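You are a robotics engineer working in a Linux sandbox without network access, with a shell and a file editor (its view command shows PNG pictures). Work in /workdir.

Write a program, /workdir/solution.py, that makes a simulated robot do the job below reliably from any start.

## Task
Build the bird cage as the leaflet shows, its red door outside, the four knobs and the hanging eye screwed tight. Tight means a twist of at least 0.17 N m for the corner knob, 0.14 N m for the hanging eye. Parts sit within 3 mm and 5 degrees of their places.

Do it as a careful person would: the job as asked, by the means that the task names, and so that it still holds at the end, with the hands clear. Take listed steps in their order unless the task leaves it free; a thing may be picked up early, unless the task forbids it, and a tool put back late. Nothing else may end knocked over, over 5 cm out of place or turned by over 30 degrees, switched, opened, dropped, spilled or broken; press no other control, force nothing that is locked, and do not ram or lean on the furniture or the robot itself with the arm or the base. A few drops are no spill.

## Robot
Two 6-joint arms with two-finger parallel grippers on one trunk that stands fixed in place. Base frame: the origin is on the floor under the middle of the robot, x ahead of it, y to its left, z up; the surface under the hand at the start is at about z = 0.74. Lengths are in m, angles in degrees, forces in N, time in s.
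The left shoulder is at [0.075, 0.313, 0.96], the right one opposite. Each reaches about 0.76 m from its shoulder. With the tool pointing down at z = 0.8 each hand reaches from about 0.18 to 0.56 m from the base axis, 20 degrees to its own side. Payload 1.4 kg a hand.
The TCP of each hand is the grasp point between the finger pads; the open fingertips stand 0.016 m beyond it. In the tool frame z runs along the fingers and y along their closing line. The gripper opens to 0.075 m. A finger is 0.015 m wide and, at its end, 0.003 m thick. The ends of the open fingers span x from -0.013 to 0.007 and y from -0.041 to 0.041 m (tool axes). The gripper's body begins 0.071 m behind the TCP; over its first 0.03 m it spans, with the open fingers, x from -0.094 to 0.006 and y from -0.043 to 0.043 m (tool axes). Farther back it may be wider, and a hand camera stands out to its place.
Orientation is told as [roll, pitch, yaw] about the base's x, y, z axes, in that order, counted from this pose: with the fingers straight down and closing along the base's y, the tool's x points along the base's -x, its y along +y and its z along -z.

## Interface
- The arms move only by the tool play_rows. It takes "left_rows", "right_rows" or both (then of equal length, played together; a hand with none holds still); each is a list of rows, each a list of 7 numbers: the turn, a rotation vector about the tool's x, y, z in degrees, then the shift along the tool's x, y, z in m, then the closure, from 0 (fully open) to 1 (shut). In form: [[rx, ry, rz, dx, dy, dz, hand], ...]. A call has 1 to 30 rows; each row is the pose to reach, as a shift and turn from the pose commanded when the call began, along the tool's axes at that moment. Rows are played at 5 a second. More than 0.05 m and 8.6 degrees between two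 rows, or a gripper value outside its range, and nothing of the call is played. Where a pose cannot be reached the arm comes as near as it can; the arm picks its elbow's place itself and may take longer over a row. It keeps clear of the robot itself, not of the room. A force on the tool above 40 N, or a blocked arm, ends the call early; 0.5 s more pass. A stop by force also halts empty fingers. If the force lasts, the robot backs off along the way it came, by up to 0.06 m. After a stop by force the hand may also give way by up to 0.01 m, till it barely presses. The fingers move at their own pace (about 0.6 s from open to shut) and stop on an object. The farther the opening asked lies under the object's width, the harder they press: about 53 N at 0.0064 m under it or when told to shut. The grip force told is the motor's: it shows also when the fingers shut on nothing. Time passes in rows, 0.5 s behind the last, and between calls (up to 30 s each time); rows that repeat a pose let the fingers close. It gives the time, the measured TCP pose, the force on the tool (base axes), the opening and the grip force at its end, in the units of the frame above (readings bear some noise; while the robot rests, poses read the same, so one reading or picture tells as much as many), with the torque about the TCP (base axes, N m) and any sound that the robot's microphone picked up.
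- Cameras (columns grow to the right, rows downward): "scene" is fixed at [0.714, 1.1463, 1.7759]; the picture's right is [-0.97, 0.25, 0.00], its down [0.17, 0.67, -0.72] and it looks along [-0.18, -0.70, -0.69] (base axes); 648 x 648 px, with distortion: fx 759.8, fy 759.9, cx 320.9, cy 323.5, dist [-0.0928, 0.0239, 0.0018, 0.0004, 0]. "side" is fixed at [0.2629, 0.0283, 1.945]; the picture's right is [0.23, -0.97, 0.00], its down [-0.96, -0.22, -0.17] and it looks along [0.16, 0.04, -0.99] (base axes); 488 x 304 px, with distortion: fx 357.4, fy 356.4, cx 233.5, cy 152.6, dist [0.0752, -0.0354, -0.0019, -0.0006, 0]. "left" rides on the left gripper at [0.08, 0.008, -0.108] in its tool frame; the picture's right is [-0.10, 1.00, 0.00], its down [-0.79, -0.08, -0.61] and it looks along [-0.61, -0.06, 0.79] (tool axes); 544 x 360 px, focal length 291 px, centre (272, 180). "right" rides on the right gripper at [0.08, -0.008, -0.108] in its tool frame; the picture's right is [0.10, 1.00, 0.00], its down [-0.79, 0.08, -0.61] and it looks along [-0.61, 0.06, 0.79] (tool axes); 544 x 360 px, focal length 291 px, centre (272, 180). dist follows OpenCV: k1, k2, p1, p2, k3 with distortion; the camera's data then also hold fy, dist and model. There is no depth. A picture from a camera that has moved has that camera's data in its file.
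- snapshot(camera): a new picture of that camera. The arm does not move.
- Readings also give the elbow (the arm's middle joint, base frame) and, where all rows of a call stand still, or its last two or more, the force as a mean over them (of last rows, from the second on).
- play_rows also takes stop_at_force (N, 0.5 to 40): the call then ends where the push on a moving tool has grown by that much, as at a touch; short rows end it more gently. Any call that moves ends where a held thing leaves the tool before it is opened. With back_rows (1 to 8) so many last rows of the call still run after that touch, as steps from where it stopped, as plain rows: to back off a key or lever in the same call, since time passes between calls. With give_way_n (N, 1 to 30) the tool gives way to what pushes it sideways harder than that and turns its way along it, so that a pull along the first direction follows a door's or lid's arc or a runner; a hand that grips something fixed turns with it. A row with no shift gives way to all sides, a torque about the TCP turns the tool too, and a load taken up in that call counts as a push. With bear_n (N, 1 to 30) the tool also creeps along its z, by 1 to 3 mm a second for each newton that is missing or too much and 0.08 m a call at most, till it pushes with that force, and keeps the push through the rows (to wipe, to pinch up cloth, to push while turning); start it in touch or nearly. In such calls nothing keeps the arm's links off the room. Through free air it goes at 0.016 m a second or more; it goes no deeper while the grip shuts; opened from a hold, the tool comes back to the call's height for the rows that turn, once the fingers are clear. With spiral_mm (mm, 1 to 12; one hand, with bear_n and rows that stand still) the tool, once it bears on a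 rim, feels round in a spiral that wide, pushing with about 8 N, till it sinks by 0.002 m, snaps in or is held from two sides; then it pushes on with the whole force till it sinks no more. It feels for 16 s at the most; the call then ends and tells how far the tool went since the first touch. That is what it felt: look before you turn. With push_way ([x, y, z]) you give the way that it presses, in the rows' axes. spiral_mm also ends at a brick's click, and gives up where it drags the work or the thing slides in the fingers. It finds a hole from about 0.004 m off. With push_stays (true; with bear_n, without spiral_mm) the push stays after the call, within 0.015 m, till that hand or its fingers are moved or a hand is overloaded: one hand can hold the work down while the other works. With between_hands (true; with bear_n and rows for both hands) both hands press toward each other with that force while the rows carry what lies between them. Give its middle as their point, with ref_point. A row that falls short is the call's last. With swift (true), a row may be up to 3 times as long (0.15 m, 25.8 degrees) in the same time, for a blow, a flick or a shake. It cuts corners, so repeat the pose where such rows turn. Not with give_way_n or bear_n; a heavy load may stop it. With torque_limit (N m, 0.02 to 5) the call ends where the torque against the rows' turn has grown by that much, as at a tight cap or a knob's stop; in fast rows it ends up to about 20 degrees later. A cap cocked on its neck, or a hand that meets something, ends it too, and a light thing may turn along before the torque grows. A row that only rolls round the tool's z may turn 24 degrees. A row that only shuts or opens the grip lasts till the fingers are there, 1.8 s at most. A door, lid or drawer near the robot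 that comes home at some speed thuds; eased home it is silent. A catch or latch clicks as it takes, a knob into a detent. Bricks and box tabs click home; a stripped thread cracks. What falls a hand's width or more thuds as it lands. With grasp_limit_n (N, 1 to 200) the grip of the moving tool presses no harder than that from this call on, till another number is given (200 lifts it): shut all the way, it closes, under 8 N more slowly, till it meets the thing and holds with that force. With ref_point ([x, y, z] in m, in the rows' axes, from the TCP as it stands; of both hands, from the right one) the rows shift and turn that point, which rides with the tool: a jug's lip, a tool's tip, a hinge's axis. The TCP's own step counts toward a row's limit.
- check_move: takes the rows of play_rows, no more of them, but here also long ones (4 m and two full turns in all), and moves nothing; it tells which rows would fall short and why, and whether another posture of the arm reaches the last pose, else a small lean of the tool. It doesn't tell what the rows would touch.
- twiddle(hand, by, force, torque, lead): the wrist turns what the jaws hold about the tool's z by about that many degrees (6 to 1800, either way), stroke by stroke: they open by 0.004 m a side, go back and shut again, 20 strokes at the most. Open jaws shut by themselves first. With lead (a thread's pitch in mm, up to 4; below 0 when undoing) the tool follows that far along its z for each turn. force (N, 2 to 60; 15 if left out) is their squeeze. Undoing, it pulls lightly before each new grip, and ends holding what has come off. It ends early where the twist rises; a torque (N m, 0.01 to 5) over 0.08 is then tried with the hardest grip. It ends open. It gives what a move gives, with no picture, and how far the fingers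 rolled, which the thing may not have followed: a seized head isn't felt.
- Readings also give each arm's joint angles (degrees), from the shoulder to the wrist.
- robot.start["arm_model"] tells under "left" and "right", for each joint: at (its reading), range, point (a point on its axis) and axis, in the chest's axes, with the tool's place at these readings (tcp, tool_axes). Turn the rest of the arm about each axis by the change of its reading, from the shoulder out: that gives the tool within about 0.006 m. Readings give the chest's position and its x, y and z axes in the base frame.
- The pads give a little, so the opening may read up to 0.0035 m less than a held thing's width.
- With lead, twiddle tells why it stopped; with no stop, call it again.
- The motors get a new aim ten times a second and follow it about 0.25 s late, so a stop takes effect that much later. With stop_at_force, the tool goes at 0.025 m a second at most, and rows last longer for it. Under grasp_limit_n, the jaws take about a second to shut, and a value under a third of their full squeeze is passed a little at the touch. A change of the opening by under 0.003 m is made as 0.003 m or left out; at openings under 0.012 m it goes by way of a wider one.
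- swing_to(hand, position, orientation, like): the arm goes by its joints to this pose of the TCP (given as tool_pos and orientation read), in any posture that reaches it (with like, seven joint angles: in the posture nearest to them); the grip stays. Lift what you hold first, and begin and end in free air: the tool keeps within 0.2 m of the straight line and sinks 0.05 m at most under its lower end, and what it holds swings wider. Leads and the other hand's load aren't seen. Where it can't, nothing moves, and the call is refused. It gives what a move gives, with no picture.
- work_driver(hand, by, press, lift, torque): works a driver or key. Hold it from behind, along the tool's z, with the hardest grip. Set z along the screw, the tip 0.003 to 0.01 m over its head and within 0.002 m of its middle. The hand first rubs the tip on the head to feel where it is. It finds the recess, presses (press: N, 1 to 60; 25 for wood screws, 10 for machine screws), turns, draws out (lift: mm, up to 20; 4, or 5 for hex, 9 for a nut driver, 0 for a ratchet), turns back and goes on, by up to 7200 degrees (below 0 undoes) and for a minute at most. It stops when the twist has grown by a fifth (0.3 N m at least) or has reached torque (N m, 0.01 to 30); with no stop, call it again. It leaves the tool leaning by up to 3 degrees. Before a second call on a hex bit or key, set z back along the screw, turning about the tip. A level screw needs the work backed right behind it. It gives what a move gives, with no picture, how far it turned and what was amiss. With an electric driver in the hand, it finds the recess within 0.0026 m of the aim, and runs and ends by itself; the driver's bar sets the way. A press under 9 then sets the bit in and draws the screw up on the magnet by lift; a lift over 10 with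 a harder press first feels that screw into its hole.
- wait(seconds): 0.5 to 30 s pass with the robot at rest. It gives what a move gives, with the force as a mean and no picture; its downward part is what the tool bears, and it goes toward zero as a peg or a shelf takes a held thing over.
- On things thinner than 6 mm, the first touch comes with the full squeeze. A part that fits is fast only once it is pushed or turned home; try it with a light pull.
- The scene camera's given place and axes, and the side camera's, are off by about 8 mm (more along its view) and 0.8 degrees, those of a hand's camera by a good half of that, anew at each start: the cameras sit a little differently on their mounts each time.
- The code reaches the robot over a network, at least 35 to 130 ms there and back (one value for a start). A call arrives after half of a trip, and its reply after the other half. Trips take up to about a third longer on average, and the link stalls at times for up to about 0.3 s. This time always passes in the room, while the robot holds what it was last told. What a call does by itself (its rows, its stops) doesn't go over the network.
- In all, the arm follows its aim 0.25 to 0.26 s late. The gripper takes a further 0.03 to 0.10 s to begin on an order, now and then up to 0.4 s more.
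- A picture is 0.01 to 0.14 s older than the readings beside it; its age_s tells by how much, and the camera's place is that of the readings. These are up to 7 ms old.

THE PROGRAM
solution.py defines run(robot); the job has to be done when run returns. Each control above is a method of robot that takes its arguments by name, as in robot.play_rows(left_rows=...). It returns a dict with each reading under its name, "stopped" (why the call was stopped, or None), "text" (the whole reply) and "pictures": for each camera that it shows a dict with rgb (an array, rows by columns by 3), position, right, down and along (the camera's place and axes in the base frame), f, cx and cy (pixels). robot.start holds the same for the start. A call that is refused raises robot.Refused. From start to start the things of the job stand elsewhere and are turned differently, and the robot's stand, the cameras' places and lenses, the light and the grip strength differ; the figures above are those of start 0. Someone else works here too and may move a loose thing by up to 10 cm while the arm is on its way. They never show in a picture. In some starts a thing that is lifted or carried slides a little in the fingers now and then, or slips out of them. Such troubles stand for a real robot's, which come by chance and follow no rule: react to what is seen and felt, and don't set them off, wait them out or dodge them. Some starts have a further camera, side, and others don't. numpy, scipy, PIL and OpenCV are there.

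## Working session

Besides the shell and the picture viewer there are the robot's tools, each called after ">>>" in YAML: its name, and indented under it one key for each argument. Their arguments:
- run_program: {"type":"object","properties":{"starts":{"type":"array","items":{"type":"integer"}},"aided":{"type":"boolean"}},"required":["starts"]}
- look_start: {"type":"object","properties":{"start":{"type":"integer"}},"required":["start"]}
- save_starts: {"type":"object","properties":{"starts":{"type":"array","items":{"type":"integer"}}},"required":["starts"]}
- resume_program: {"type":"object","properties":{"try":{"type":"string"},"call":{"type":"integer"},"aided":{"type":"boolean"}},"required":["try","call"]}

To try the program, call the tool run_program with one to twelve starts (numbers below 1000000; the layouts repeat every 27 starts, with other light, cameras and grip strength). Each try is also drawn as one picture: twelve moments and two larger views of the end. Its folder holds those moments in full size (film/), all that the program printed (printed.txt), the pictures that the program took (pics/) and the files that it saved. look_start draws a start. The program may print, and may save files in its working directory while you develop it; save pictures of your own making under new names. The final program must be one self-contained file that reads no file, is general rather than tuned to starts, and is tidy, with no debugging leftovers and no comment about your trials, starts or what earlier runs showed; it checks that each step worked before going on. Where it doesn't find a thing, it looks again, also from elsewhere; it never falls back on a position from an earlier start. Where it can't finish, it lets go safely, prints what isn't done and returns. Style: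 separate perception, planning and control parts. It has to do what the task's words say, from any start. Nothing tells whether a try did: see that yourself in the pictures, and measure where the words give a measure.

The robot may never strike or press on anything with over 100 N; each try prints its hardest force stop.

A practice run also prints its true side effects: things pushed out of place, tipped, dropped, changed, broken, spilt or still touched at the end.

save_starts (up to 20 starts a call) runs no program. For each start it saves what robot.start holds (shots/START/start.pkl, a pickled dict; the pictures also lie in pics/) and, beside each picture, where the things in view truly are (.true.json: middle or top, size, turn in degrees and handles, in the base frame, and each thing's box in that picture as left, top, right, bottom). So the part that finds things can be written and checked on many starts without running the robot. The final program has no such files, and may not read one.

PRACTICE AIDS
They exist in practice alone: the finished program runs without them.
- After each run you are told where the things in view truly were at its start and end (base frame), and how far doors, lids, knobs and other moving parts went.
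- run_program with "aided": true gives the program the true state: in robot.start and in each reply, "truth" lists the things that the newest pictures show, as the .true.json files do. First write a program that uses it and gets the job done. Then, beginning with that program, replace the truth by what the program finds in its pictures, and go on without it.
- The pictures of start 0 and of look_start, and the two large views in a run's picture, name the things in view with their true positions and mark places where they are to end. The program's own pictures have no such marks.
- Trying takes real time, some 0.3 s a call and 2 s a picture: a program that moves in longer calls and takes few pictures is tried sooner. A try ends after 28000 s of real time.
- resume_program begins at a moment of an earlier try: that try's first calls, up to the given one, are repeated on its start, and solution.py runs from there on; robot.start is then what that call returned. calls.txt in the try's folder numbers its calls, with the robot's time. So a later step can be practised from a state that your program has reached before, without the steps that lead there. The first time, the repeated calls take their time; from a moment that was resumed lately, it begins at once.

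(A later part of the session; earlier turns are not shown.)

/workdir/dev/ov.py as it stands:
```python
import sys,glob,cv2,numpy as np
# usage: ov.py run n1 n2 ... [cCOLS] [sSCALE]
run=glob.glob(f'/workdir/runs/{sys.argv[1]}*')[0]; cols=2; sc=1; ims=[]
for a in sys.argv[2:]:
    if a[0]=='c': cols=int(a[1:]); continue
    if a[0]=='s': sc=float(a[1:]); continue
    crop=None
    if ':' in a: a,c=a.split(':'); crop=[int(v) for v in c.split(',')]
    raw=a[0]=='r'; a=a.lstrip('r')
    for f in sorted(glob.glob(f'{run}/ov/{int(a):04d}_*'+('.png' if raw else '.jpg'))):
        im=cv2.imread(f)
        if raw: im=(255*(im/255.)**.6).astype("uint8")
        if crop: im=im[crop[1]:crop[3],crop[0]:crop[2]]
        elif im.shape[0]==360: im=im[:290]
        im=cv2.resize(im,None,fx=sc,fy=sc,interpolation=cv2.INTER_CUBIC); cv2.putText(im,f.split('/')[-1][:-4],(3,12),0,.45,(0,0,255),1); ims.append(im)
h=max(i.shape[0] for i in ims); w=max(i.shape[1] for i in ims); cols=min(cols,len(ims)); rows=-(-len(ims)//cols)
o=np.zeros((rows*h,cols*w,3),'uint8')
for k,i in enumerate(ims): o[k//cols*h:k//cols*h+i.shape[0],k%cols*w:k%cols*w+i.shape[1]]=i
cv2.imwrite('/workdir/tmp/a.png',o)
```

```bash
cd /workdir/dev; for s in 27 28 29 30; do echo == $s; ./L 035_start$s 150 | grep -v '^ \+\(File\|[a-z~^]\|\[RANK\)' | head -70; done
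```

```text
== 27
[6]    score rack 9.4 [488. 453. 764.] 0
[6]    score base 13.9 [552. 177. 838.] 0
[6]    score roof 13.9 [ 556. -121.  772.] 0
[6]    score tray 13.6 [386. -93. 753.] 0
[6]    score leaflet 19.1 [812.  94. 873.] 0
[45]    score cup 1 27.9 [ 372. -314.  755.] 0
[45]    score door 11.8 [566. 562. 752.] 69
[45]    score cup 2 23.6 [ 472. -311.  755.] 0
[45]    score knob 1 20.5 [372. 100. 752.] 90
[45]    score knob 2 19.3 [380. 256. 752.] 90
[45]    score knob 3 16.1 [322. 186. 752.] 90
[45]    score knob 4 15.9 [349.  41. 752.] 90
[54] ANCHOR left [-0.26 -0.67  2.34 -1.41 -0.53  0.69]
[90]    score eye 19.0 [ 637. -402.  747.] 101
[90] found eye [ 636.77 -401.72  747.04] [ 0.    0.   22.33] 101
[90] CHECKPOINT survey 305s 216r
[90] site [0.4 0. ] ['knob 1', 'knob 4', 'tray', 'roof']
[90] route knob 1 4.8 l[0,0,9]p15>table
[97] at [0.2 1.6 -0.3 | -0.2 -0.1 -0.1] -0.1
[99]     left 0.53 TRUTH?
[99] hold [0.5 -0.4 0.5 | -0.7 -1.6 -2.4]
[101]     left 0.52 TRUTH?
[101] hold [-0.0 0.0 -0.2 | -0.1 0.4 -0.3]
[105] CHECKPOINT knob 1 334s 233r
[105] route knob 4 3.6 r[0,0,9]p51>table
[112] at [-0.7 1.5 -1.0 | -0.1 0.0 0.2] 0.5
[114]     right 0.54 TRUTH?
[114] hold [0.8 -0.0 0.3 | -0.2 -1.2 0.2]
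[116]     right 0.19 TRUTH?
[116] hold [-5.3 0.1 -1.4 | 0.4 1.4 0.0]
[120] CHECKPOINT knob 4 361s 253r
[120] TROUBLE there is no way to set the tray aside
[122] TROUBLE there is no way to set the tray aside
[123] TROUBLE there is no way to set the tray aside
[124] TROUBLE there is no way to set the tray aside
[125] STOPPED stopped in row 8 (right hand): the arm was blocked (forearm on something outside); the commanded pose is now the measured one
[125] route roof 3.0 r[24,0,47]p60>table
[126] ANCHOR right [ 0.03 -0.04 -0.04 -0.02  0.06  0.13]
[133] at [1.3 1.5 1.0 | -0.4 -0.1 0.4] 0.6
[135]     right 0.57 ERR [0.7 0.3 0. ] tilt e1.4 t2 yaw e-24.7 t-25 true [-139.4 -262.2   49. ]
[135] hold [0.4 -0.1 0.5 | 0.1 -0.0 -0.1]
[137]     right 0.69 ERR [-4. -0.  0.] tilt e2.6 t3 yaw e-13.2 t-13 true [-158.9 -341.4   58. ]
[137] hold [0.1 0.0 -0.2 | 0.0 -0.0 -0.0]
[141] CHECKPOINT roof 402s 279r
[141] route tray 1.4 l[28,22,19]p45>seat
[148] at [0.8 -0.7 0.9 | 0.2 -0.2 -0.2] -1.4
[150]     left 0.4 ERR [-1.1  2.1  1.4] tilt e2.2 t2 yaw e-28.2 t-28 true [-277.6 -153.6   28. ]
[150] hold [-0.3 0.1 -0.7 | 0.1 -0.1 0.3]
[151] TROUBLE the left arm finds no free path
[152] route tray 0.6 l[28,22,19]p45>seat
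[152] TROUBLE the left arm finds no free path
[153] route tray 0.6 l[28,22,19]p45>seat
[153] TROUBLE the left arm finds no free path
[154] route tray 0.6 l[28,22,19]p45>seat
[154] TROUBLE the left arm finds no free path
[155] route tray 0.6 l[28,22,19]p45>seat
[155] TROUBLE the left arm finds no free path
[156] route tray 0.6 l[28,22,19]p45>seat
[156] TROUBLE the left arm finds no free path
[157] route tray 0.6 l[28,22,19]p45>seat
[157] TROUBLE the left arm finds no free path
[158] Traceback (most recent call last):
cage.Trouble: the left arm finds no free path

== 28
[6]    score rack 10.9 [509. 412. 764.] 0
[6]    score base 10.8 [570. 166. 838.] 0
[6]    score tray 10.4 [ 388. -133.  753.] 0
[6]    score roof 8.2 [ 574. -151.  772.] 0
[6]    score leaflet 10.0 [828. 166. 873.] 0
[47]    score cup 1 24.2 [ 572. -369.  755.] 0
[47]    score door 19.9 [342. 607. 744.] 69
[47]    score cup 2 22.4 [ 428. -261.  755.] 0
[47]    score knob 1 14.9 [651.  16. 752.] 90
[47]    score knob 2 12.8 [340.  33. 752.] 90
[47]    score knob 3 8.7 [750. -70. 752.] 90
[47]    score knob 4 7.1 [379. 180. 752.] 90
[47]    score eye 11.0 [ 399. -358.  747.] 101
[47] CHECKPOINT survey 151s 162r
[47] site [0.4  0.03] ['knob 2', 'knob 4', 'tray']
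[47] route knob 1 inf NONE
[47] route knob 1 7.5 r[3,-4,5]p46>table
[52] TROUBLE the knob 1 is not where it was
[72]    score knob 1 15.0 [649.   9. 752.] 90
[72] found knob 1 [649.39   9.02 752.  ] [663.51  18.34 752.55] 90
[72] route knob 1 inf NONE
[72] route knob 1 7.5 r[7,-4,7]p46>table
[78] at [-2.8 -1.2 0.2 | -0.1 -0.3 0.3] -24.6
[79] TROUBLE the right hand missed the knob 1
[80] route knob 2 4.5 r[0,0,9]p43>table
[83] TROUBLE the knob 2 is not where it was
[103]    score knob 2 15.8 [339.  34. 752.] 90
[103] found knob 2 [339.37  34.06 752.  ] [338.54  34.22 752.72] 90
[103] route knob 2 3.4 r[0,0,9]p49>table
[109] at [1.3 -0.4 0.5 | 0.1 0.1 0.3] -6.7
[110] TROUBLE the right hand missed the knob 2
[111] route knob 3 inf NONE
[111] route knob 3 inf NONE
[111] TROUBLE there is no way to set the knob 3 aside
[111] route knob 3 inf NONE
[111] route knob 3 inf NONE
[111] TROUBLE there is no way to set the knob 3 aside
[111] route knob 4 1.8 l[0,0,9]p34>table
[119] at [0.3 -0.8 0.0 | -0.1 -0.3 -0.0] -0.4
[121]     left 0.46 TRUTH?
[121] hold [-0.1 -0.1 1.1 | 0.4 -2.3 -0.7]
[124]     left 0.29 TRUTH?
[124] hold [-0.1 0.1 -0.2 | -0.3 -0.8 -0.0]
[128] CHECKPOINT knob 4 480s 440r
[128] TROUBLE there is no way to set the tray aside
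[128] TROUBLE there is no way to set the tray aside
[128] route tray 1.2 l[28,22,19]p45>seat
[136] at [2.1 -2.1 0.0 | 0.0 -0.0 -0.1] -1.3
[138]     left 0.42 ERR [-1.4 -1.3  1.2] tilt e1.7 t2 yaw e-6.6 t-6 true [-223.7 -255.3   30. ]
[138] hold [-0.3 -0.0 -0.3 | -0.0 -0.0 -0.0]
[138] TROUBLE the left arm finds no free path
[139] route tray 0.4 l[28,22,19]p45>seat
[139] TROUBLE the left arm finds no free path
[140] route tray 0.4 l[28,22,19]p45>seat
[140] TROUBLE the left arm finds no free path
[141] route tray 0.4 l[28,22,19]p45>seat
[141] TROUBLE the left arm finds no free path
[142] route tray 0.4 l[28,22,19]p45>seat
[142] TROUBLE the left arm finds no free path
[143] route tray 0.4 l[28,22,19]p45>seat
[143] TROUBLE the left arm finds no free path
[144] route tray 0.4 l[28,22,19]p45>seat
[144] TROUBLE the left arm finds no free path
[145] Traceback (most recent call last):
cage.Trouble: the left arm finds no free path

== 29
[6]    score rack 9.8 [484. 320. 764.] 0
[6]    score base 14.1 [586. -42. 838.] 0
[6]    score roof 13.5 [ 590. -284.  772.] 0
[6]    score tray 7.0 [ 378. -267.  753.] 0
[6]    score leaflet 20.8 [814. -58. 873.] 0
[23] ANCHOR left [ 0.25  0.41 -2.19  1.46  0.45 -0.3 ]
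[41]    score cup 1 27.4 [ 444. -471.  755.] 0
[41]    score door 21.5 [393. 515. 744.] 69
[41]    score cup 2 24.4 [ 515. -509.  755.] 0
[41]    score knob 1 24.9 [430. 121. 752.] 90
[41]    score knob 2 21.1 [359. -72. 752.] 90
[41]    score knob 3 15.3 [524. 118. 752.] 90
[41]    score knob 4 15.0 [362.  22. 752.] 90
[41]    score eye 15.5 [ 336. -502.  747.] 101
[41] CHECKPOINT survey 111s 139r
[41] site [ 0.4 -0. ] ['knob 1', 'knob 2', 'knob 4']
[41] route knob 1 4.8 l[0,0,9]p15>table
[48] at [0.3 1.0 0.2 | -0.1 0.1 0.2] -0.1
[50]     left 0.5 TRUTH?
[50] hold [0.3 0.4 -0.9 | 0.7 0.2 1.1]
[53]     left 0.42 TRUTH?
[53] hold [0.2 -0.2 -0.5 | -1.1 0.5 -1.4]
[57] CHECKPOINT knob 1 172s 177r
[57] route knob 2 3.2 r[0,0,9]p50>table
[64] at [1.4 -0.0 0.8 | 0.1 -0.0 -0.2] 0.4
[66]     right 0.49 TRUTH?
[66] hold [0.1 0.0 -0.2 | -0.2 -0.3 0.4]
[68]     right 0.44 TRUTH?
[68] hold [0.0 -0.1 0.1 | -0.0 -0.6 -0.3]
[72] CHECKPOINT knob 2 197s 188r
[72] route knob 3 5.4 l[0,0,9]p45>table
[79] at [0.2 0.3 0.5 | 0.3 0.2 0.1] -0.6
[81]     left 0.39 TRUTH?
[81] hold [-0.4 0.4 -0.6 | -0.4 -1.1 -0.9]
[83]     left 0.44 TRUTH?
[83] hold [0.1 -0.0 0.1 | 0.7 0.8 0.1]
[87] CHECKPOINT knob 3 234s 217r
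[87] route knob 4 5.0 r[0,0,9]p30>table
[95] at [1.3 -0.1 -0.9 | 0.2 -0.0 0.1] -0.8
[97]     right 0.27 TRUTH?
[97] hold [0.1 -0.2 0.0 | -0.6 -3.2 -0.0]
[99]     right 0.43 TRUTH?
[99] hold [0.2 -0.0 -0.2 | 0.2 -1.1 0.1]
[103] CHECKPOINT knob 4 262s 238r
[103] route base 0.6 r[100,-70,110]p45>table
[110] at [0.4 0.4 0.2 | -0.1 -0.1 0.0] 0.3
[112]     right 0.6 ERR [-0. -0. -0.] tilt e0.0 t1 yaw e0.0 t0 true [ 0.  0. 98.]
[112] hold [-8.4 1.3 6.7 | -1.9 -2.6 -1.8]
[114]     right 0.24 ERR [-0. -0. -0.] tilt e0.0 t11 yaw e0.0 t0 true [ 0.  0. 98.]
[114] hold [11.8 0.5 -7.0 | -0.6 7.4 -0.7]
[118] TROUBLE the base is not where it was
[131]    score base 9.0 [298.  17. 838.] 0
[131] found base [298.46  17.18 838.  ] [391.89  -1.31 838.01] 0
[131] route base 0.2 r[100,70,110]p45>table
[133] TROUBLE the base is not where it was
[143]    score base 13.4 [291.  22. 838.] 0
[143] found base [291.09  21.97 838.  ] [298.46  17.18 838.  ] 0
[143] route base 0.2 r[100,70,110]p45>table
[145] TROUBLE the base is not where it was
[155]    score base 11.0 [281.  22. 838.] 0
[155] found base [280.66  21.55 838.  ] [291.09  21.97 838.  ] 0
[155] route base 0.2 r[100,70,110]p45>table
[159] TROUBLE the base is not where it was
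[169]    score base 10.8 [274.  26. 838.] 0
[169] found base [274.09  26.04 838.  ] [263.54  19.06 837.99] 0
[169] route base 0.2 r[100,70,110]p45>table
[171] TROUBLE the base is not where it was
[181]    score base 11.6 [274.  20. 838.] 0
[181] found base [274.13  19.89 838.  ] [274.09  26.04 838.  ] 0
[181] route base 0.2 r[100,70,110]p45>table
== 30
[6]    score rack 9.8 [497. 372. 764.] 0
[6]    score roof 13.4 [ 558. -201.  772.] 0
[6]    score base 12.5 [545.  82. 838.] 0
[6]    score tray 9.5 [ 382. -255.  753.] 0
[6]    score leaflet 20.8 [824.  26. 873.] 0
[38]    score cup 1 26.0 [ 437. -379.  755.] 0
[38]    score door 24.6 [439. 599. 744.] 69
[38]    score cup 2 20.8 [ 500. -459.  755.] 0
[38]    score knob 1 19.2 [703.  45. 752.] 90
[38]    score knob 2 14.9 [379.  83. 752.] 90
[38]    score knob 3 12.1 [323. 307. 752.] 90
[38]    score knob 4 6.1 [326. 162. 752.] 90
[38]    score eye 11.0 [ 595. -399.  747.] 101
[38] CHECKPOINT survey 110s 136r
[38] site [0.4 0. ] ['knob 2']
[38] route knob 1 inf NONE
[38] route knob 1 inf NONE
[38] TROUBLE there is no way to set the knob 1 aside
[38] route knob 1 inf NONE
[38] route knob 1 inf NONE
[38] TROUBLE there is no way to set the knob 1 aside
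[38] route knob 2 1.8 r[0,0,9]p19>table
[45] at [-1.4 -0.2 0.7 | -0.3 -0.0 0.4] -0.6
[47]     right 0.28 TRUTH?
[47] hold [0.1 0.4 -0.6 | -2.3 1.5 -2.2]
[49]     right 0.48 TRUTH?
[49] hold [0.2 -0.2 0.8 | 1.1 1.8 0.2]
[53] CHECKPOINT knob 2 166s 188r
[53] route knob 4 2.9 l[0,0,9]p49>table
[60] at [-0.3 -0.2 -0.5 | 0.1 -0.3 -0.1] -0.2
[62]     left 0.5 TRUTH?
[62] hold [-0.4 -0.1 0.5 | 0.0 -0.6 0.1]
[64]     left 0.28 TRUTH?
[64] hold [-0.2 -0.1 0.5 | -0.0 0.2 -0.5]
[68] CHECKPOINT knob 4 194s 207r
[68] route base 0.3 l[100,70,110]p45>table
[75] at [0.4 0.7 0.0 | 0.1 0.3 0.0] 0.5
[77]     left 0.6 ERR [ 0. -0. -0.] tilt e0.0 t2 yaw e-0.0 t0 true [ 0.  0. 98.]
[77] hold [-8.3 2.8 7.7 | -2.8 -2.2 -2.0]
[79]     left 0.2 ERR [-0.  0. -0.] tilt e0.0 t9 yaw e-0.0 t0 true [ 0.  0. 98.]
[79] hold [1.2 -2.2 -2.6 | 1.4 0.0 0.3]
[83] base [5.4 11.2 0.0 | -0.0 -0.0 5.2]
[83] CHECKPOINT base 215s 222r
[83] route knob 1 inf NONE
[83] route knob 1 inf NONE
[83] TROUBLE there is no way to set the knob 1 aside
[83] route knob 1 inf NONE
[83] route knob 1 inf NONE
[83] TROUBLE there is no way to set the knob 1 aside
[83] route tray 0.7 r[28,22,19]p30>seat
[90] at [1.9 3.2 0.2 | -0.5 0.2 0.3] -1.2
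[92]     right 0.41 ERR [-13.  180.4   0.2] tilt e1.1 t1 yaw e13.9 t-13 true [ 274.4 -136.2   59. ]
[92] hold [-1.0 0.1 0.4 | 0.1 -0.3 0.5]
[93] TROUBLE the right arm finds no free path
[94] route tray 0.3 r[28,22,19]p29>seat
[94] TROUBLE the right arm finds no free path
[95] route tray 0.3 r[28,22,19]p29>seat
[95] TROUBLE the right arm finds no free path
[96] route tray 0.3 r[28,22,19]p29>seat
[96] TROUBLE the right arm finds no free path
[97] route tray 0.3 r[28,22,19]p29>seat
[97] TROUBLE the right arm finds no free path
[98] route tray 0.3 r[28,22,19]p29>seat
[98] TROUBLE the right arm finds no free path
[99] route tray 0.3 r[28,22,19]p29>seat
[99] TROUBLE the right arm finds no free path
[100] Traceback (most recent call last):
cage.Trouble: the right arm finds no free path
```

```bash
cd /workdir; cat src/f_world.py
```

```text
# ---------------------------------------------------------------------------- perception: the model of the room

STATE_SIZE = 240
ON_TABLE = spread((1, 1, 0.15), (0.05, 0.05, 1))
SUPPORTED = 0.16


class Belief:
    """One Gaussian over the errors of all that is estimated: arms, cameras and things."""

    def __init__(self):
        self.cov, self.owners, self.used = np.zeros((STATE_SIZE, STATE_SIZE)), [], 0

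    def add(self, owner, covariance):
        span = slice(self.used, self.used + len(covariance))
        self.cov[span, span], self.used = covariance, span.stop
        self.owners.append(owner)
        return span

    def renew(self, span, slopes, noise):
        """Makes a span of the errors a linear function of the present errors, plus noise."""
        rows = slopes @ self.cov
        self.cov[span], self.cov[:, span] = rows, rows.T
        self.cov[span, span] = rows @ slopes.T + noise

    def learn(self, slopes, sharpness, pull):
        """Takes in a measurement of slopes @ errors, given by its information matrix and vector."""
        cross = self.cov @ slopes.T
        gain = np.linalg.inv(np.eye(len(pull)) + sharpness @ slopes @ cross)
        change = cross @ gain @ pull
        self.cov -= cross @ gain @ sharpness @ cross.T
        self.cov = (self.cov + self.cov.T) / 2
        for owner in self.owners:
            owner.correct(change[owner.span])


class Room:
    """The base frame."""

    def pose(self):
        return np.eye(4)

    def slopes(self):
        """How the pose shifts and turns with the belief's errors."""
        return np.zeros((6, STATE_SIZE))

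    def seen_from(self, other):
        """The pose in another frame, and its slopes there."""
        T, F = self.pose(), other.pose()
        return inv(F) @ T, twice(F[:3, :3].T) @ (self.slopes() - lever(T[:3, 3] - F[:3, 3]) @ other.slopes())


class Frame(Room):
    """A frame that rides on a parent, at a pose that is estimated."""

    def __init__(self, belief, parent, local, covariance):
        self.belief, self.parent, self.local = belief, parent, local
        self.span = belief.add(self, covariance)

    def pose(self):
        return self.parent.pose() @ self.local

    def slopes(self):
        R = self.parent.pose()[:3, :3]
        slopes = lever(R @ self.local[:3, 3]) @ self.parent.slopes()
        slopes[:, self.span] += twice(R)
        return slopes

    def correct(self, change):
        self.local = nudge(self.local, change)

    def reset(self, parent, local, covariance):
        self.parent, self.local = parent, local
        self.belief.renew(self.span, np.zeros((6, STATE_SIZE)), covariance)

    def attach(self, parent):
        self.local, slopes = self.seen_from(parent)
        self.parent = parent
        self.belief.renew(self.span, slopes, 0)

    def loosen(self, covariance, about=(0, 0, 0)):
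        """Allows for an unseen move about one of its own points, given along the parent's axes."""
        carry = lever(-self.local[:3, :3] @ about)
        self.belief.cov[self.span, self.span] += carry @ covariance @ carry.T


class Tool(Room):
    """An arm's true tool frame: its joints are off by offsets, drift, sag and backlash, its foot by a pose."""

    DRIFT = np.array([0.05, 0.04, 0.04, 0.05, 0.06, 0.06]) * DEG

    def __init__(self, belief, hand):
        self.belief, self.arm, self.hand = belief, Kinematics(hand), hand
        self.arm.foot = nudge(self.arm.foot, np.array([0, 0, 0, 0.1, -0.9, 0]) * DEG)
        self.errors = np.array([np.zeros(6), np.zeros(6), (0, 0.05, 0.1, 0.35, 1.7, 0), (-0.15, -0.02, 0, 0, -0.05, -0.02)]) * DEG
        sizes = np.concatenate([np.array([0.7, 0.7, 0.7, 3.5, 1.5, 2.7]) * DEG, self.DRIFT,
                                np.array([0, 0.04, 0.1, 0.3, 0.5, 0.3, 0.05, 0.02, 0.02, 0.02, 0.04, 0.03]) * DEG,
                                np.full(3, 0.006), np.array([0.3, 0.5, 0.05]) * DEG])
        root = np.diag(sizes)
        working = self.arm.inverse(pose((0.4, 0.25 * self.arm.side, 0.85), TOOL_DOWN))
        root[24:27, :6] = -self.arm.jacobian(working)[:3] * sizes[:6]
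        self.span = belief.add(self, root @ root.T)
        self.reading, self.lash, self.opening, self.cache = working, np.zeros(6), FULL_OPENING, None

    def read(self, reading, opening, way=()):
        """Takes in new readings of the joints, which got there by the given way."""
        steps = np.diff(np.vstack([self.reading, *way, reading]), axis=0)
        for step in steps[:-1] if len(way) else steps:
            self.lash = np.clip(self.lash + step / (0.3 * DEG), -1, 1)
        kept = math.exp(-np.linalg.norm(steps, axis=1).sum() / (15 * DEG))
        drift = slice(self.span.start + 6, self.span.start + 12)
        self.belief.renew(drift, kept * np.eye(STATE_SIZE)[drift], (1 - kept ** 2) * np.diag(self.DRIFT ** 2))
        self.errors[1] *= kept
        self.reading, self.opening, self.cache = reading, opening, None

    def strain(self, size):
        """Allows for the links' bending under a new load or a touch."""
        drift = slice(self.span.start + 6, self.span.start + 12)
        self.belief.cov[drift, drift] += np.diag((size * np.array([0.5, 0.3, 0.3, 0.6, 1, 1])) ** 2)

    def state(self):
        if self.cache is None:
            weight = self.arm.weight(self.reading + self.errors[0])
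            factors = np.array([np.ones(6), np.ones(6), weight, self.lash])
            q = self.reading + (factors * self.errors).sum(0)
            T, slopes = self.arm.forward(q), np.zeros((6, STATE_SIZE))
            slopes[:, self.span] = np.hstack([np.tile(self.arm.jacobian(q), 4) * factors.ravel(),
                                              lever(T[:3, 3] - self.arm.foot[:3, 3])])
            self.cache = q, T, slopes
        return self.cache

    def joints(self):
        return self.state()[0]

    def pose(self):
        return self.state()[1]

    def slopes(self):
        return self.state()[2]

    def readings_at(self, q, lash=0.0):
        """What the joints read when they truly stand at q."""
        return q - self.errors[0] - self.errors[1] - self.errors[2] * self.arm.weight(q) - self.errors[3] * lash

    def correct(self, change):
        self.errors += change[:24].reshape(4, 6)
        self.arm.foot, self.cache = nudge(self.arm.foot, change[24:]), None


class Thing(Frame):
    """A part of the kit or of the furniture."""

    def __init__(self, belief, parent, name):
        super().__init__(belief, parent, np.eye(4), ON_TABLE)
        self.name, self.kind = name, KINDS[name.split()[0]]
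        self.known, self.grasp = False, None

    def middle(self):
        return apply(self.pose(), self.kind.middle)

    def line(self):
        """The thing and those that carry it."""
        return [self] + (self.parent.line() if isinstance(self.parent, Thing) else [])


class World:
    """What is known of the arms, the cameras and the things, and how pictures improve on it."""

    COUNTS = {"cup": 2, "perch": 2, "post": 4, "short": 2, "knob": 4}

    def __init__(self):
        self.belief, self.room, self.rng = Belief(), Room(), np.random.default_rng(1)
        self.tools = {hand: Tool(self.belief, hand) for hand in HANDS}
        self.cameras = {hand: Frame(self.belief, tool, tool.arm.mount, spread((3, 3, 4.5), 0.3)) for hand, tool in self.tools.items()}
        names = [f"{kind} {k + 1}" if kind in self.COUNTS else kind for kind in KINDS for k in range(self.COUNTS.get(kind, 1))]
        self.things = {name: Thing(self.belief, self.room, name) for name in names}
        # A hand's camera always sees what that hand holds from the same side, and so always with the same error.
        self.guises = {hand: Frame(self.belief, self.room, np.eye(4), ON_TABLE) for hand in HANDS}

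    def known(self):
        return [thing for thing in self.things.values() if all(one.known for one in thing.line())]

    def family(self, thing):
        """A thing and the parts that are fitted to it."""
        return [thing] + [one for one in self.things.values() if one.known and thing in one.line()[1:]]

    def assembly(self, thing):
        """What a thing looks like with the parts that are fitted to it."""
        family, shape = self.family(thing), Shape()
        for one in family:
            shape.include(one.kind.shape, inv(thing.pose()) @ one.pose())
        return Kind(shape) if len(family) > 1 else thing.kind

    def all(self, kind):
        return [thing for thing in self.things.values() if thing.kind is KINDS[kind]]

    def held(self, hand):
        return next((thing for thing in self.known() if thing.parent is self.tools[hand]), None)

    def hold(self, thing):
        """The hold that a hand has on a thing, as it now sits in the fingers."""
        return Hold(thing.parent.hand, Grasp(inv(thing.local), thing.grasp.hold, thing.grasp.opening, 0.0))

    def take(self, name, data):
        """Makes a picture of a camera's data, with the robot blanked out."""
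        picture = Picture(data)
        if name not in self.cameras:
            self.cameras[name] = Frame(self.belief, self.room, picture.given, spread(9, 0.7))
        picture.name, picture.camera, picture.place = name, self.cameras[name], self.cameras[name].pose()
        self.blank_out(picture, {hand: tool.joints() for hand, tool in self.tools.items()})
        return picture

    def blank_out(self, picture, joints):
        for hand, tool in self.tools.items():
            centres, radii = tool.arm.body(joints[hand], tool.opening)
            slopes = tool.seen_from(picture.camera)[1][:3]
            doubt = 1.5 * math.sqrt(np.linalg.eigvalsh(slopes @ self.belief.cov @ slopes.T)[-1])
            first = len(tool.arm.balls) if hand == picture.name else 0
            picture.hide(apply(inv(picture.place), centres[0, first:]), 1.2 * radii[first:] + doubt + 0.5 * MM)
        if picture.name in HANDS:
            picture.sight[PALM_ROW:] = 0

    def imagine(self, hand, q, camera):
        """An empty picture, as a hand would take it at the joint angles q."""
        picture = Picture(dict(rgb=np.zeros((360, 544, 3), np.uint8), f=291, cx=272, cy=180, position=camera[:3, 3],
                               right=camera[:3, 0], down=camera[:3, 1], along=camera[:3, 2]))
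        picture.name, picture.camera, picture.place = hand, self.cameras[hand], camera
        self.blank_out(picture, {name: q if name == hand else tool.joints() for name, tool in self.tools.items()})
        return picture

    def plainness(self, picture, points):
        """How well a picture shows points: 1 from near, less from afar, 0 if hidden."""
        into = inv(picture.place)
        points = apply(into, points)
        pixels, distance = picture.project(points), np.linalg.norm(points, axis=1)
        shown = picture.shows(pixels, points[:, 2]) & (np.abs(pixels - picture.centre) < picture.centre - 15).all(1)
        tracer = Tracer(picture, [(thing.kind.shape, into @ thing.pose()) for thing in self.known()])
        shown[shown] = tracer.cast(pixels[shown])[1] > points[shown, 2] - 0.02
        return shown * np.clip((0.6 - distance) / 0.3, 0, 1)

    def foresee(self, hand, q, camera, thing, group):
        """How far off, across its way down, a thing would be known to be after a hand's view of it and a group."""
        picture = self.imagine(hand, q, camera)
        things = self.known()
        placed = [(one.kind.shape, inv(camera) @ one.pose()) for one in things]
        marks = Marks(picture, placed, [i for i, one in enumerate(things) if one is thing or one in group])
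        marks.offsets, marks.fits = np.zeros((len(marks.pixel), 1)), 0.6 * marks.due(slice(None))[:, None] ** 2
        T, error = inv(camera) @ thing.pose(), np.zeros((6, 6))
        for rows in map(np.flatnonzero, (marks.body == things.index(thing), marks.body != things.index(thing))):
            weak = np.linalg.inv(spread(10, 5))
            seen = marks.settle(rows, marks.slopes(rows, T[:3, 3]), np.zeros(6), weak, np.zeros(6), (0.8,)).sharpness if len(rows) else 0
            error += np.linalg.inv(seen + weak) + self.floor(picture, T)
        turn = twice(camera[:3, :3])
        return self.doubt(thing, group[0], np.linalg.inv(turn @ error @ turn.T))

    def doubt(self, thing, target, gained=0):
        """How far a thing's lower corners may be off, across their way down to a target, with some more information."""
        slopes = twice(target.pose()[:3, :3]) @ thing.seen_from(target)[1]
        after = np.linalg.inv(np.linalg.inv(slopes @ self.belief.cov @ slopes.T + spread(0.1, 0.05)) + gained)
        ends = [lever(thing.pose()[:3, :3] @ (corner * (1, 1, 0)))[:2] for corner in (thing.kind.shape.lo, thing.kind.shape.hi)]
        return math.sqrt(np.mean([np.trace(end @ after @ end.T) for end in ends]))

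    def sight_fingers(self, hand, data):
        """Learns from the outline of a hand's open fingers how its camera sits on it."""
        picture, tool = Picture(data), self.tools[hand]
        T, slopes = tool.seen_from(self.cameras[hand])
        guess, evidence = fit_body(lambda U: FingerMarks(picture, U, tool.opening), T, slopes @ self.belief.cov @ slopes.T,
                                   36, self.rng)
        if evidence.support > 0.45:
            self.take_in(T, slopes, guess, evidence, spread(0.15, 0.15))
        return evidence.support

    def take_in(self, T, slopes, guess, evidence, floor):
        """Takes in the evidence of edges that were sought round a guess, trusting it less where it surprises."""
        expected = slopes @ self.belief.cov @ slopes.T
        pull = evidence.pull - evidence.sharpness @ gap(T, guess)
        move = expected @ np.linalg.solve(np.eye(6) + evidence.sharpness @ (expected + floor), pull)
        surprise = move @ np.linalg.solve(expected + 1e-12 * np.eye(6), move)
        soften = np.linalg.inv(np.eye(6) + evidence.sharpness @ (floor + max(surprise / 16 - 1, 0) * expected))
        self.belief.learn(slopes, soften @ evidence.sharpness, soften @ pull)

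    def apparent(self, picture, thing):
        """The frame in which a thing appears to a picture's camera."""
        return self.guises[picture.name] if thing.parent is self.tools.get(picture.name) else thing

    def placed(self, picture, things):
        into = inv(picture.camera.pose())
        return [(thing.kind.shape, into @ self.apparent(picture, thing).pose()) for thing in things]

    def blur(self, marks, rows, slopes, origin):
        """By how many pixels marks may be off."""
        rates = marks.slopes(rows, origin)
        return math.sqrt(np.mean(rates @ (slopes @ self.belief.cov @ slopes.T) * rates) * 6)

    def observe(self, picture, only=None):
        """Fits the known things to a picture; gives the support that each thing in view finds there."""
        things, supports, leaders = self.known(), {}, set()
        frames = [self.apparent(picture, thing) for thing in things]
        pending = [i for i, thing in enumerate(things) if only is None or thing in only]
        while pending:
            placed = self.placed(picture, things)
            marks = Marks(picture, placed, pending)
            rows = {i: np.flatnonzero(marks.body == i) for i in pending}
            pending = [i for i in pending if len(rows[i]) >= 10]
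            blurs = {i: self.blur(marks, rows[i], frames[i].seen_from(picture.camera)[1], placed[i][1][:3, 3]) for i in pending}
            done = sorted((i for i in pending if blurs[i] < 1.6), key=lambda i: -len(rows[i]))
            if done:
                marks.search(4, 3)
                for i in done:
                    supports[things[i]] = self.refine(marks, rows[i], frames[i], placed[i][1])
            elif pending:
                lead = min(pending, key=lambda i: blurs[i] / len(rows[i]) ** 2)
                into = twice(inv(picture.camera.pose())[:3, :3] @ things[lead].pose()[:3, :3])
                group = [i for i in pending if i == lead or lead not in leaders and self.blur(
                    marks, rows[i], into @ frames[i].seen_from(frames[lead])[1], placed[i][1][:3, 3]) < min(3, blurs[lead] / 2)]
                support = self.lock(picture, frames[lead], placed, lead, group, blurs[lead])
                leaders.add(lead)
                if len(group) == 1:
                    supports[things[lead]], done = support, [lead]
            pending = [i for i in pending if i not in done]
        picture.place = picture.camera.pose()
        return supports

    def floor(self, picture, T):
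        """The part of a fit's error that more edges do not lessen."""
        distance, ray = max(np.linalg.norm(T[:3, 3]), 0.1), np.append(T[:3, 3], np.zeros(3))
        return spread(0.05 + 0.12 * distance / picture.f / MM, 0.05) + 0.002 ** 2 * np.outer(ray, ray)

    def refine(self, marks, rows, thing, guess):
        T, slopes = thing.seen_from(marks.picture.camera)
        mean, precision = gap(T, guess), np.linalg.inv(slopes @ self.belief.cov @ slopes.T + self.floor(marks.picture, T))
        evidence = marks.settle(rows, marks.slopes(rows, guess[:3, 3]), mean, precision, mean, (2, 1.4, 1, 0.8, 0.8))
        if evidence.support > SUPPORTED:
            self.take_in(T, slopes, guess, evidence, self.floor(marks.picture, T))
        return evidence.support

    def lock(self, picture, thing, placed, lead, group, blur):
        """Seeks a thing whose place is in doubt, together with those that are well known relative to it."""
        T, slopes = thing.seen_from(picture.camera)

        def make_marks(U):
            carry = U @ inv(T)
            return Marks(picture, [(shape, carry @ V if i in group else V) for i, (shape, V) in enumerate(placed)], group)

        floor = self.floor(picture, T) * (1 if len(group) == 1 else 9)
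        guess, evidence = fit_body(make_marks, T, slopes @ self.belief.cov @ slopes.T + floor, min(3.5 * blur, 60), self.rng)
        if evidence and evidence.support > SUPPORTED:
            self.take_in(T, slopes, guess, evidence, floor)
        return evidence.support if evidence else 0.0

    def grip(self, thing, hold):
        """Notes that a hand has shut on a thing, which the pads have then squared and centred."""
        tool, grasp = self.tools[hold.hand], hold.grasp
        thing.attach(tool)
        thing.grasp = grasp
        tool.strain(0.2 * DEG)
        thing.loosen(spread((0.7, 2, 0.7), (3, 1.5, 3)), grasp.centre)
        guise, axes = self.guises[hold.hand], twice(thing.local[:3, :3].T @ self.cameras[hold.hand].local[:3, :3])
        guise.reset(thing, np.eye(4), 0)
        guise.loosen(axes @ spread((0.15, 0.2, 1.5), (0.8, 0.8, 0.15)) @ axes.T, grasp.centre)
        if grasp.flat is None:
            thing.loosen(spread(2, (4, 4, 12)), grasp.centre)
            return
        centre, across = apply(thing.local, grasp.centre), thing.local[:3, :3] @ grasp.across
        slopes = np.zeros((3, STATE_SIZE))
        slopes[:, thing.span] = np.vstack([lever(centre - thing.local[:3, 3])[1], lever(across)[[0, 2]] * (0, 0, 0, 1, 1, 1)])
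        sharpness = np.diag(np.array([0.4 * MM, *[(1 if grasp.flat else 3) * DEG] * 2]) ** -2)
        self.belief.learn(slopes, sharpness, -sharpness @ (centre[1], across[0], across[2]))

    def expect(self, thing, parent, local, covariance):
        """Takes in that a thing must be near a pose in another frame."""
        T, slopes = thing.seen_from(parent)
        sharpness = np.linalg.inv(covariance)
        self.belief.learn(slopes, sharpness, sharpness @ gap(local, T))
```

```bash
cd /workdir/dev; python ov.py 035_start29 c2 s1 112 114 118 131; ls ../runs/035_start29/film | head -20; cat ../src/e_kit.py
```

```text
00_0s.png
01_32s.png
02_54s.png
03_82s.png
04_110s.png
05_175s.png
06_216s.png
07_273s.png
08_335s.png
09_401s.png
10_470s.png
11_527s.png


# ---------------------------------------------------------------------------- geometry: the kit

PAIR = (-1, 1)
QUADRANTS = tuple(itertools.product(PAIR, PAIR))


def base_shape():
    shape = Shape().box((-115, 115), (-85, 85), (2.5, 15), WOOD, bevel=2.5).box((-105, 105), (-75, 75), (0, 2.5), WOOD, edges=False)
    for k in PAIR:
        shape.box((-89.7, 89.7), (60 * k, 80.2 * k), (15, 23.4), WOOD, bevel=1.5)
        shape.box((89.7 * k, 110 * k), (-59.7, 59.7), (15, 23.4), WOOD, bevel=1.5)
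    for k, j in QUADRANTS:
        shape.tube((100 * k, 70 * j, 15), (100 * k, 70 * j, 196), 2.1, BRASS, rims=False)
    return shape


def tray_shape():
    shape = Shape().box((-85.8, 85.8), (-55.8, 55.8), (0, 4.5), GREEN)
    for k in PAIR:
        shape.box((-89, 89), (55.8 * k, 59 * k), (0, 16.4), GREEN).box((85.8 * k, 89 * k), (-55.8, 55.8), (0, 16.4), GREEN)
        shape.tube((28 * k, 22 * k, 4.5), (28 * k, 22 * k, 26), 9.7, GREEN, 6.6)
        shape.tube((60 * k, -31 * k, 4.5), (60 * k, -31 * k, 11.1), 20.1, GREEN, 16.9)
    return shape


def cup_shape():
    return Shape().tube((0, 0, 0), (0, 0, 30), 16, YELLOW, 13.7).tube((0, 0, 0), (0, 0, 2), 13.7, YELLOW, edges=False)


def perch_shape():
    return Shape().tube((0, 0, 0), (0, 0, 73), 5, CANE).tube((-30, 0, 73), (30, 0, 73), 6, CANE)


def post_shape():
    shape = Shape().box((-6.5, 6.5), (-6.5, 6.5), (0, 160), DARK)
    for k, j in QUADRANTS:
        shape.box((3.3 * k, 10 * k), (3.3 * j, 10 * j), (0, 160), DARK, bevel=1.5)
    return shape


def bar_places(count):
    return (np.arange(count) - (count - 1) / 2) * 12.06


def panel_shape(half, bars, gateway=0.0):
    shape, inner = Shape(), half - 8.3
    for k in PAIR:
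        shape.box((inner * k, half * k), (-3, 3), (0, 151.4), WOOD)
    for z in ((0, 11.3), (74.5, 79.7), (138, 151.4)):
        shape.box((-inner, inner), (-3, 3), z, WOOD)
    for x in bar_places(bars):
        shape.tube((x, 0, 79.7 if abs(x) < gateway else 11.3), (x, 0, 138), 1.3, CANE, rims=False, edges=False)
    return shape


def doorway_shape():
    shape = panel_shape(93, 13, 30).box((-27.2, 27.2), (-11.3, -3), (1, 11.2), WOOD)
    for k in PAIR:
        shape.box((22.3 * k, 30.7 * k), (-3, 3), (11.3, 74.5), WOOD)
        shape.box((27.2 * k, 32 * k), (-8.9, -3), (1, 61), WOOD).box((22 * k, 32 * k), (-11.3, -8.9), (1, 61), WOOD)
    return shape


def door_shape():
    shape = Shape().box((-19, 19), (-2.1, 2.1), (0, 8.2), RED).box((-19, 19), (-2.1, 2.1), (50, 66), RED)
    for k in PAIR:
        shape.box((19 * k, 26 * k), (-2.1, 2.1), (0, 66), RED)
    for x in (-9.5, 0, 9.5):
        shape.tube((x, 0, 8.2), (x, 0, 50), 1.3, CANE, rims=False)
    return shape.box((-6.8, 6.8), (-22, -2.1), (52, 65), RED)


def roof_shape():
    shape = Shape().box((-51.3, 51.3), (-7.5, 7.5), (36.6, 53), WOOD).tube((0, 0, 53), (0, 0, 63), 2.1, BRASS, rims=False)
    for k in PAIR:
        shape.box((-115, 115), (58 * k, 85 * k), (0, 7.3), WOOD).box((88 * k, 115 * k), (-58, 58), (0, 7.3), WOOD)
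        for share in np.linspace(-1, 1, 13):
            shape.tube((81 * share, 60 * k, 7), (48 * share, 6 * k, 38), 1.4, CANE, rims=False, edges=False)
        for share in np.linspace(-1, 1, 8):
            shape.tube((90 * k, 48 * share, 7), (50 * k, 5 * share, 38), 1.4, CANE, rims=False, edges=False)
    for k, j in QUADRANTS:
        shape.tube((100 * k, 70 * j, 7.3), (100 * k, 70 * j, 7.35), 3.1, HOLE)
    return shape


def knob_shape():
    shape = Shape().tube((0, 0, 0), (0, 0, 15.2), 12, DARK).tube((0, 0, 15.2), (0, 0, 17.7), 9, DARK, edges=False)
    return shape.tube((0, 0, 17.7), (0, 0, 24), 4.5, DARK, edges=False).ball((0, 0, 24.5), 5.6, DARK)


def eye_shape():
    shape = Shape().tube((0, 0, 0), (0, 0, 9.5), 10, BRASS).tube((0, 0, 9.5), (0, 0, 12.5), 6.5, BRASS, edges=False)
    angles = np.arange(17) * math.pi / 8
    ring = np.stack([14.3 * np.sin(angles), 0 * angles, 28.3 + 14.3 * np.cos(angles)], 1)
    for a, b in zip(ring, ring[1:]):
        shape.tube(a, b, 2.1, BRASS, rims=False)
    return shape


def rack_shape():
    """The rack, seen from the long panel's slot."""
    shape = Shape().box((-290.6, 30), (-110.3, 185.8), (0, 8), PINE)
    for (x, half), (k, j) in itertools.product(((0, 93), (-60, 93), (-120, 63), (-180, 63)), QUADRANTS):
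        shape.box((x + 3.7 * j, x + 10.5 * j), ((half - 9.5) * k, (half + 2) * k), (8, 48), PINE)
    for x in (-120, -200):
        shape.tube((x, 148, 8), (x, 148, 24.3), 12.2, PINE, 6.4)
    for y in (85, 28.3, -28.3, -85):
        shape.tube((-250, y, 8), (-250, y, 48), 2, BRASS, edges=False)
    for y in (124.5, 157.7):
        shape.box((-11, 5), (y - 5, y + 5), (8, 26), PINE, edges=False)
    return shape


def table_shape():
    return Shape().box((-350, 350), (-600, 600), (-25, 0), TABLE)


def leaflet_shape():
    return Shape().box((0, 306), (-211, 211), (-1, 0), PAPER, rot_y(-60 * DEG))


def pinch(centre, across, width, cost=0.0, force=53, gaps=(30, 12), flat=True, depths=(0, 5, 10)):
    """A place to hold a part (mm): where the pads meet it, their closing line, the gaps to come in with, how far beyond the TCP."""
    return np.array(centre, float) * MM, unit(across), width * MM, cost, force, np.array(gaps) * MM, flat, np.array(depths) * MM


def around(count):
    return [(math.cos(a), math.sin(a), 0) for a in np.arange(count) * math.pi / count]


def panel_pinches(half, bars):
    rails = [pinch((x, 0, 144), EY, 6, abs(x) / 60, gaps=(24, 14)) for x in np.linspace(12 - half, half - 12, 7)]
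    stiles = [pinch(((half - 5) * k, 0, z), EY, 6, 1.5, gaps=(24, 14)) for k in PAIR for z in (130, 77)]
    span = 3 if bars % 2 else 4
    return rails + stiles + [pinch((0, 0, z), EX, 12.06 * (span - 1) + 2.6, 2.0, 30, (5,), False) for z in (122, 104)]


class Grasp:
    """The tool's pose in a part's frame, with the pinch that it makes."""

    def __init__(self, tool, hold, opening, cost):
        self.tool, self.opening, self.cost = tool, min(opening, FULL_OPENING), cost
        self.centre, self.across, self.width, _, self.force, _, self.flat, *_ = self.hold = hold


Hold = collections.namedtuple("Hold", "hand grasp")


class Kind:
    """A sort of part: its shape, its symmetry, the ways it can lie, the ways to hold it and the strokes to screw it by."""

    def __init__(self, shape, folds=1, ups=(EZ,), stands=0, pinches=(), swings=()):
        self.shape, self.pinches, self.swings = shape.done(), pinches, swings
        self.twins = [pose(R=rot_z(2 * math.pi * k / folds)) for k in range(folds)]
        self.middle = (shape.lo + shape.hi) / 2
        self.radius = np.linalg.norm(shape.hi - shape.lo) / 2
        self.points, self.normals, self.materials, self.area = shape.skin(1500, np.random.default_rng(0))
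        self.rests = [self.resting(align(up, EZ)) for up in ups]
        self.stands = self.rests[:stands]

    def resting(self, R):
        """The pose in which the part, turned by R, lies on the plane z = 0 with its middle over the origin."""
        return pose(-(R @ self.middle) * (1, 1, 0) - (self.points @ R[2]).min() * EZ, R)

    def balls(self):
        return self.shape.cover(min(0.015, self.radius / 2.5))

    def grasps(self):
        """Every pinch from every side from which the hand gets at it without touching the part."""
        hand, found = Kinematics("left"), []
        for hold in self.pinches:
            centre, across, width, cost, _, gaps, _, depths = hold
            palm = hand.balls[hand.link == 6]
            balls = np.vstack([hand.fingers(width + gaps[-1]), hand.fingers(width + 0.004), palm + (0, 0, 0, 0.004),
                               palm * (1, -1, 1, 1) + (0, 0, 0, 0.004)])
            for angle, flip, depth in itertools.product(np.arange(24) * 15 * DEG, PAIR, depths):
                tool = pose(centre, align(EY, across * flip) @ rot_y(angle)) @ pose(-depth * EZ)
                if (self.shape.distance(apply(tool, balls[:, :3])) > balls[:, 3]).all():
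                    found += [Grasp(tool, hold, width + slack, cost + 30 * abs(depth - 0.003) + 25 * (gaps[0] - slack))
                              for slack in gaps]
        return found

    def nearest_twin(self, T, other):
        """Of the poses that look the same as T, the one that is turned least from another."""
        return max((T @ twin for twin in self.twins), key=lambda U: np.trace(U[:3, :3].T @ other[:3, :3]))


FLAT = (EY, -EY)
KINDS = {
    "table": Kind(table_shape()),
    "leaflet": Kind(leaflet_shape()),
    "rack": Kind(rack_shape()),
    "base": Kind(base_shape(), 2, stands=1, pinches=[
        pinch((100 * k, 70 * j, z), across, 4, 2 * (1 - abs(unit((100 * k, 70 * j, 0)) @ across)), flat=False, gaps=(26,))
        for k, j in QUADRANTS for z in (70, 110) for across in around(8)]),
    "tray": Kind(tray_shape(), 2, stands=1, pinches=[
        pinch((28 * k, 22 * k, 19), across, 19.4, flat=False, gaps=(22,)) for k in PAIR for across in around(12)]),
    "cup": Kind(cup_shape(), 24, (EZ, EX), 1, [pinch((0, 0, 21), across, 32, 0, 18, (26, 12), False)
                                                   for across in around(12)]),
    "perch": Kind(perch_shape(), 2, (EZ, *FLAT), pinches=[
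        pinch((0, 0, 73), EY, 12, gaps=(24, 12)), pinch((0, 0, 73), EX, 60, 0.3, gaps=(15,))] + [
        pinch((0, 0, 52), across, 10, 0.6, flat=False, gaps=(24, 12)) for across in around(6)]),
    "post": Kind(post_shape(), 4, (EZ, EX), pinches=[
        pinch((0, 0, z), across, 20, abs(z - 125) / 100, gaps=(26, 14)) for z in (80, 105, 125, 145) for across in (EX, EY)] + [
        pinch((0, 0, z), (1, k, 0), 28.3, 0.5 + abs(z - 125) / 100, flat=False, gaps=(22, 12)) for z in (80, 105, 125, 145) for k in PAIR]),
    "short": Kind(panel_shape(63, 8), 2, (EZ, EY), pinches=panel_pinches(63, 8)),
    "long": Kind(panel_shape(93, 13), 2, (EZ, EY), pinches=panel_pinches(93, 13)),
    "doorway": Kind(doorway_shape(), 1, (EZ, EY, (0, -1, 0.1)), pinches=panel_pinches(93, 13)),
    "door": Kind(door_shape(), 1, ((0, math.sin(69 * DEG), math.cos(69 * DEG)), -EY), 1, [
        pinch((0, -14, 59), EX, 14, gaps=(22, 12))] + [pinch((0, 0, z), EX, 52, 0.4, 35, (20, 12)) for z in (14, 33, 56)] + [
        pinch((x, 0, z), EY, 4, 0.8, gaps=(20,)) for x, z in ((0, 5), (-21, 33), (21, 33), (-18, 58), (18, 58))]),
    "roof": Kind(roof_shape(), 2, stands=1, pinches=[pinch((x, 0, 47), EY, 15, abs(x) / 60, gaps=(20,)) for x in (-24, 0, 24)] + [
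        pinch((0, 0, 60.5), across, 4.8, 2.0, flat=False, gaps=(20,)) for across in around(6)]),
    "knob": Kind(knob_shape(), 24, (EZ, EX), 2, [
        pinch((0, 0, 9), across, 23.6, flat=False, gaps=(22, 13, 7), depths=(7, 10.5)) for across in around(12)], range(30, 181, 10)),
    "eye": Kind(eye_shape(), 2, (EZ, (0, 1, -0.2)), 2, [
        pinch((0, 0, 28.3), EY, 4.2, gaps=(42, 22), depths=(0,)),
        pinch((0, 0, 28.3), EX, 32.8, 1.5, flat=False, gaps=(22, 12), depths=(0, 5))] + [
        pinch((0, 0, 5), across, 20, 0.3, flat=False, gaps=(22, 13, 7), depths=(7, 10.5)) for across in around(12)], (90, 180)),
}


def slot(x, y, z, yaw=0):
    return flat_pose(x * MM, y * MM, yaw * DEG, z * MM)


# Where the rack keeps its parts.
SLOTS = {"long": slot(0, 0, 8, -90), "doorway": slot(-60, 0, 8, -90), "short 1": slot(-180, 0, 8, -90), "short 2": slot(-120, 0, 8, -90),
         "perch 1": slot(-200, 148, 8, -90), "perch 2": slot(-120, 148, 8, -90), "post 1": slot(-250, -85, 8),
         "post 2": slot(-250, -28.3, 8), "post 3": slot(-250, 28.3, 8), "post 4": slot(-250, 85, 8)}
SHELF = [slot(-150, 0, 51, yaw) @ pose(R=rot_x(-90 * DEG)) @ pose(-0.075 * EZ) for yaw in (0, 180)]
FULL_RACK = Kind(functools.reduce(lambda shape, name: shape.include(KINDS[name.split()[0]].shape, SLOTS[name]), SLOTS, rack_shape()))
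# Where the parts belong: in the base's frame, with the doorway on its -y side; the door in the doorway's frame.
SEATS = {"tray": [slot(0, 0, 15)], "cup": [slot(60 * k, -31 * k, 19) for k in PAIR],
         "perch": [slot(28 * k, 22 * k, 19, 90) for k in PAIR], "post": [slot(100 * k, 70 * j, 15) for k, j in QUADRANTS],
         "short": [slot(100 * k, 0, 23, 90) for k in PAIR], "long": [slot(0, 70, 23)], "doorway": [slot(0, -70, 23)],
         "door": [slot(0, -5.9, 11.2)], "roof": [slot(0, 0, 175)], "eye": [slot(0, 0, 228)],
         "knob": [slot(100 * k, 70 * j, 182.3) for k, j in QUADRANTS]}
# A part's way into its seat: the heights above it where its guide and its thread begin, and the side that it comes from.
Way = collections.namedtuple("Way", "mouth thread aside", defaults=(0.0, np.zeros(3)))
WAYS = {"tray": Way(0.0084), "cup": Way(0.0071), "perch": Way(0.022), "post": Way(0.181), "short": Way(0.152), "long": Way(0.152),
        "doorway": Way(0.152), "door": Way(0.0498, aside=-0.015 * EY), "roof": Way(0.021), "knob": Way(0.0137, 0.0065),
        "eye": Way(0.010, 0.006)}
TWISTS, PITCH = {"knob": 0.17, "eye": 0.14}, 0.001
CAGE, CAGE_YAW = Shape().box((-115, 115), (-85, 85), (0, 215), WOOD).done(), -110 * DEG
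# The table's block with the walls behind it, in the table's frame; the robot's stand; all that may stand on the table.
SURROUNDS = (Shape().box((-350, 350), (-600, 600), (-700, -25), TABLE).box((350, 450), (-900, 900), (-700, 900), TABLE)
             .box((-900, 450), (-700, -600), (-700, 900), TABLE).done())
STAND = (Shape().box((-130, 153), (-460, 460), (0, 852), BLACK).tube((-50, 0, 0), (-50, 0, 1900), 50, BLACK)
         .tube((60, 300, 0), (60, 300, 895), 50, BLACK).tube((60, -300, 0), (60, -300, 895), 50, BLACK).done())
UNSEEN = Shape().box((240, 1000), (-900, 900), (0, 945), TABLE).box((700, 1000), (-900, 900), (0, 1030), TABLE).done()
```

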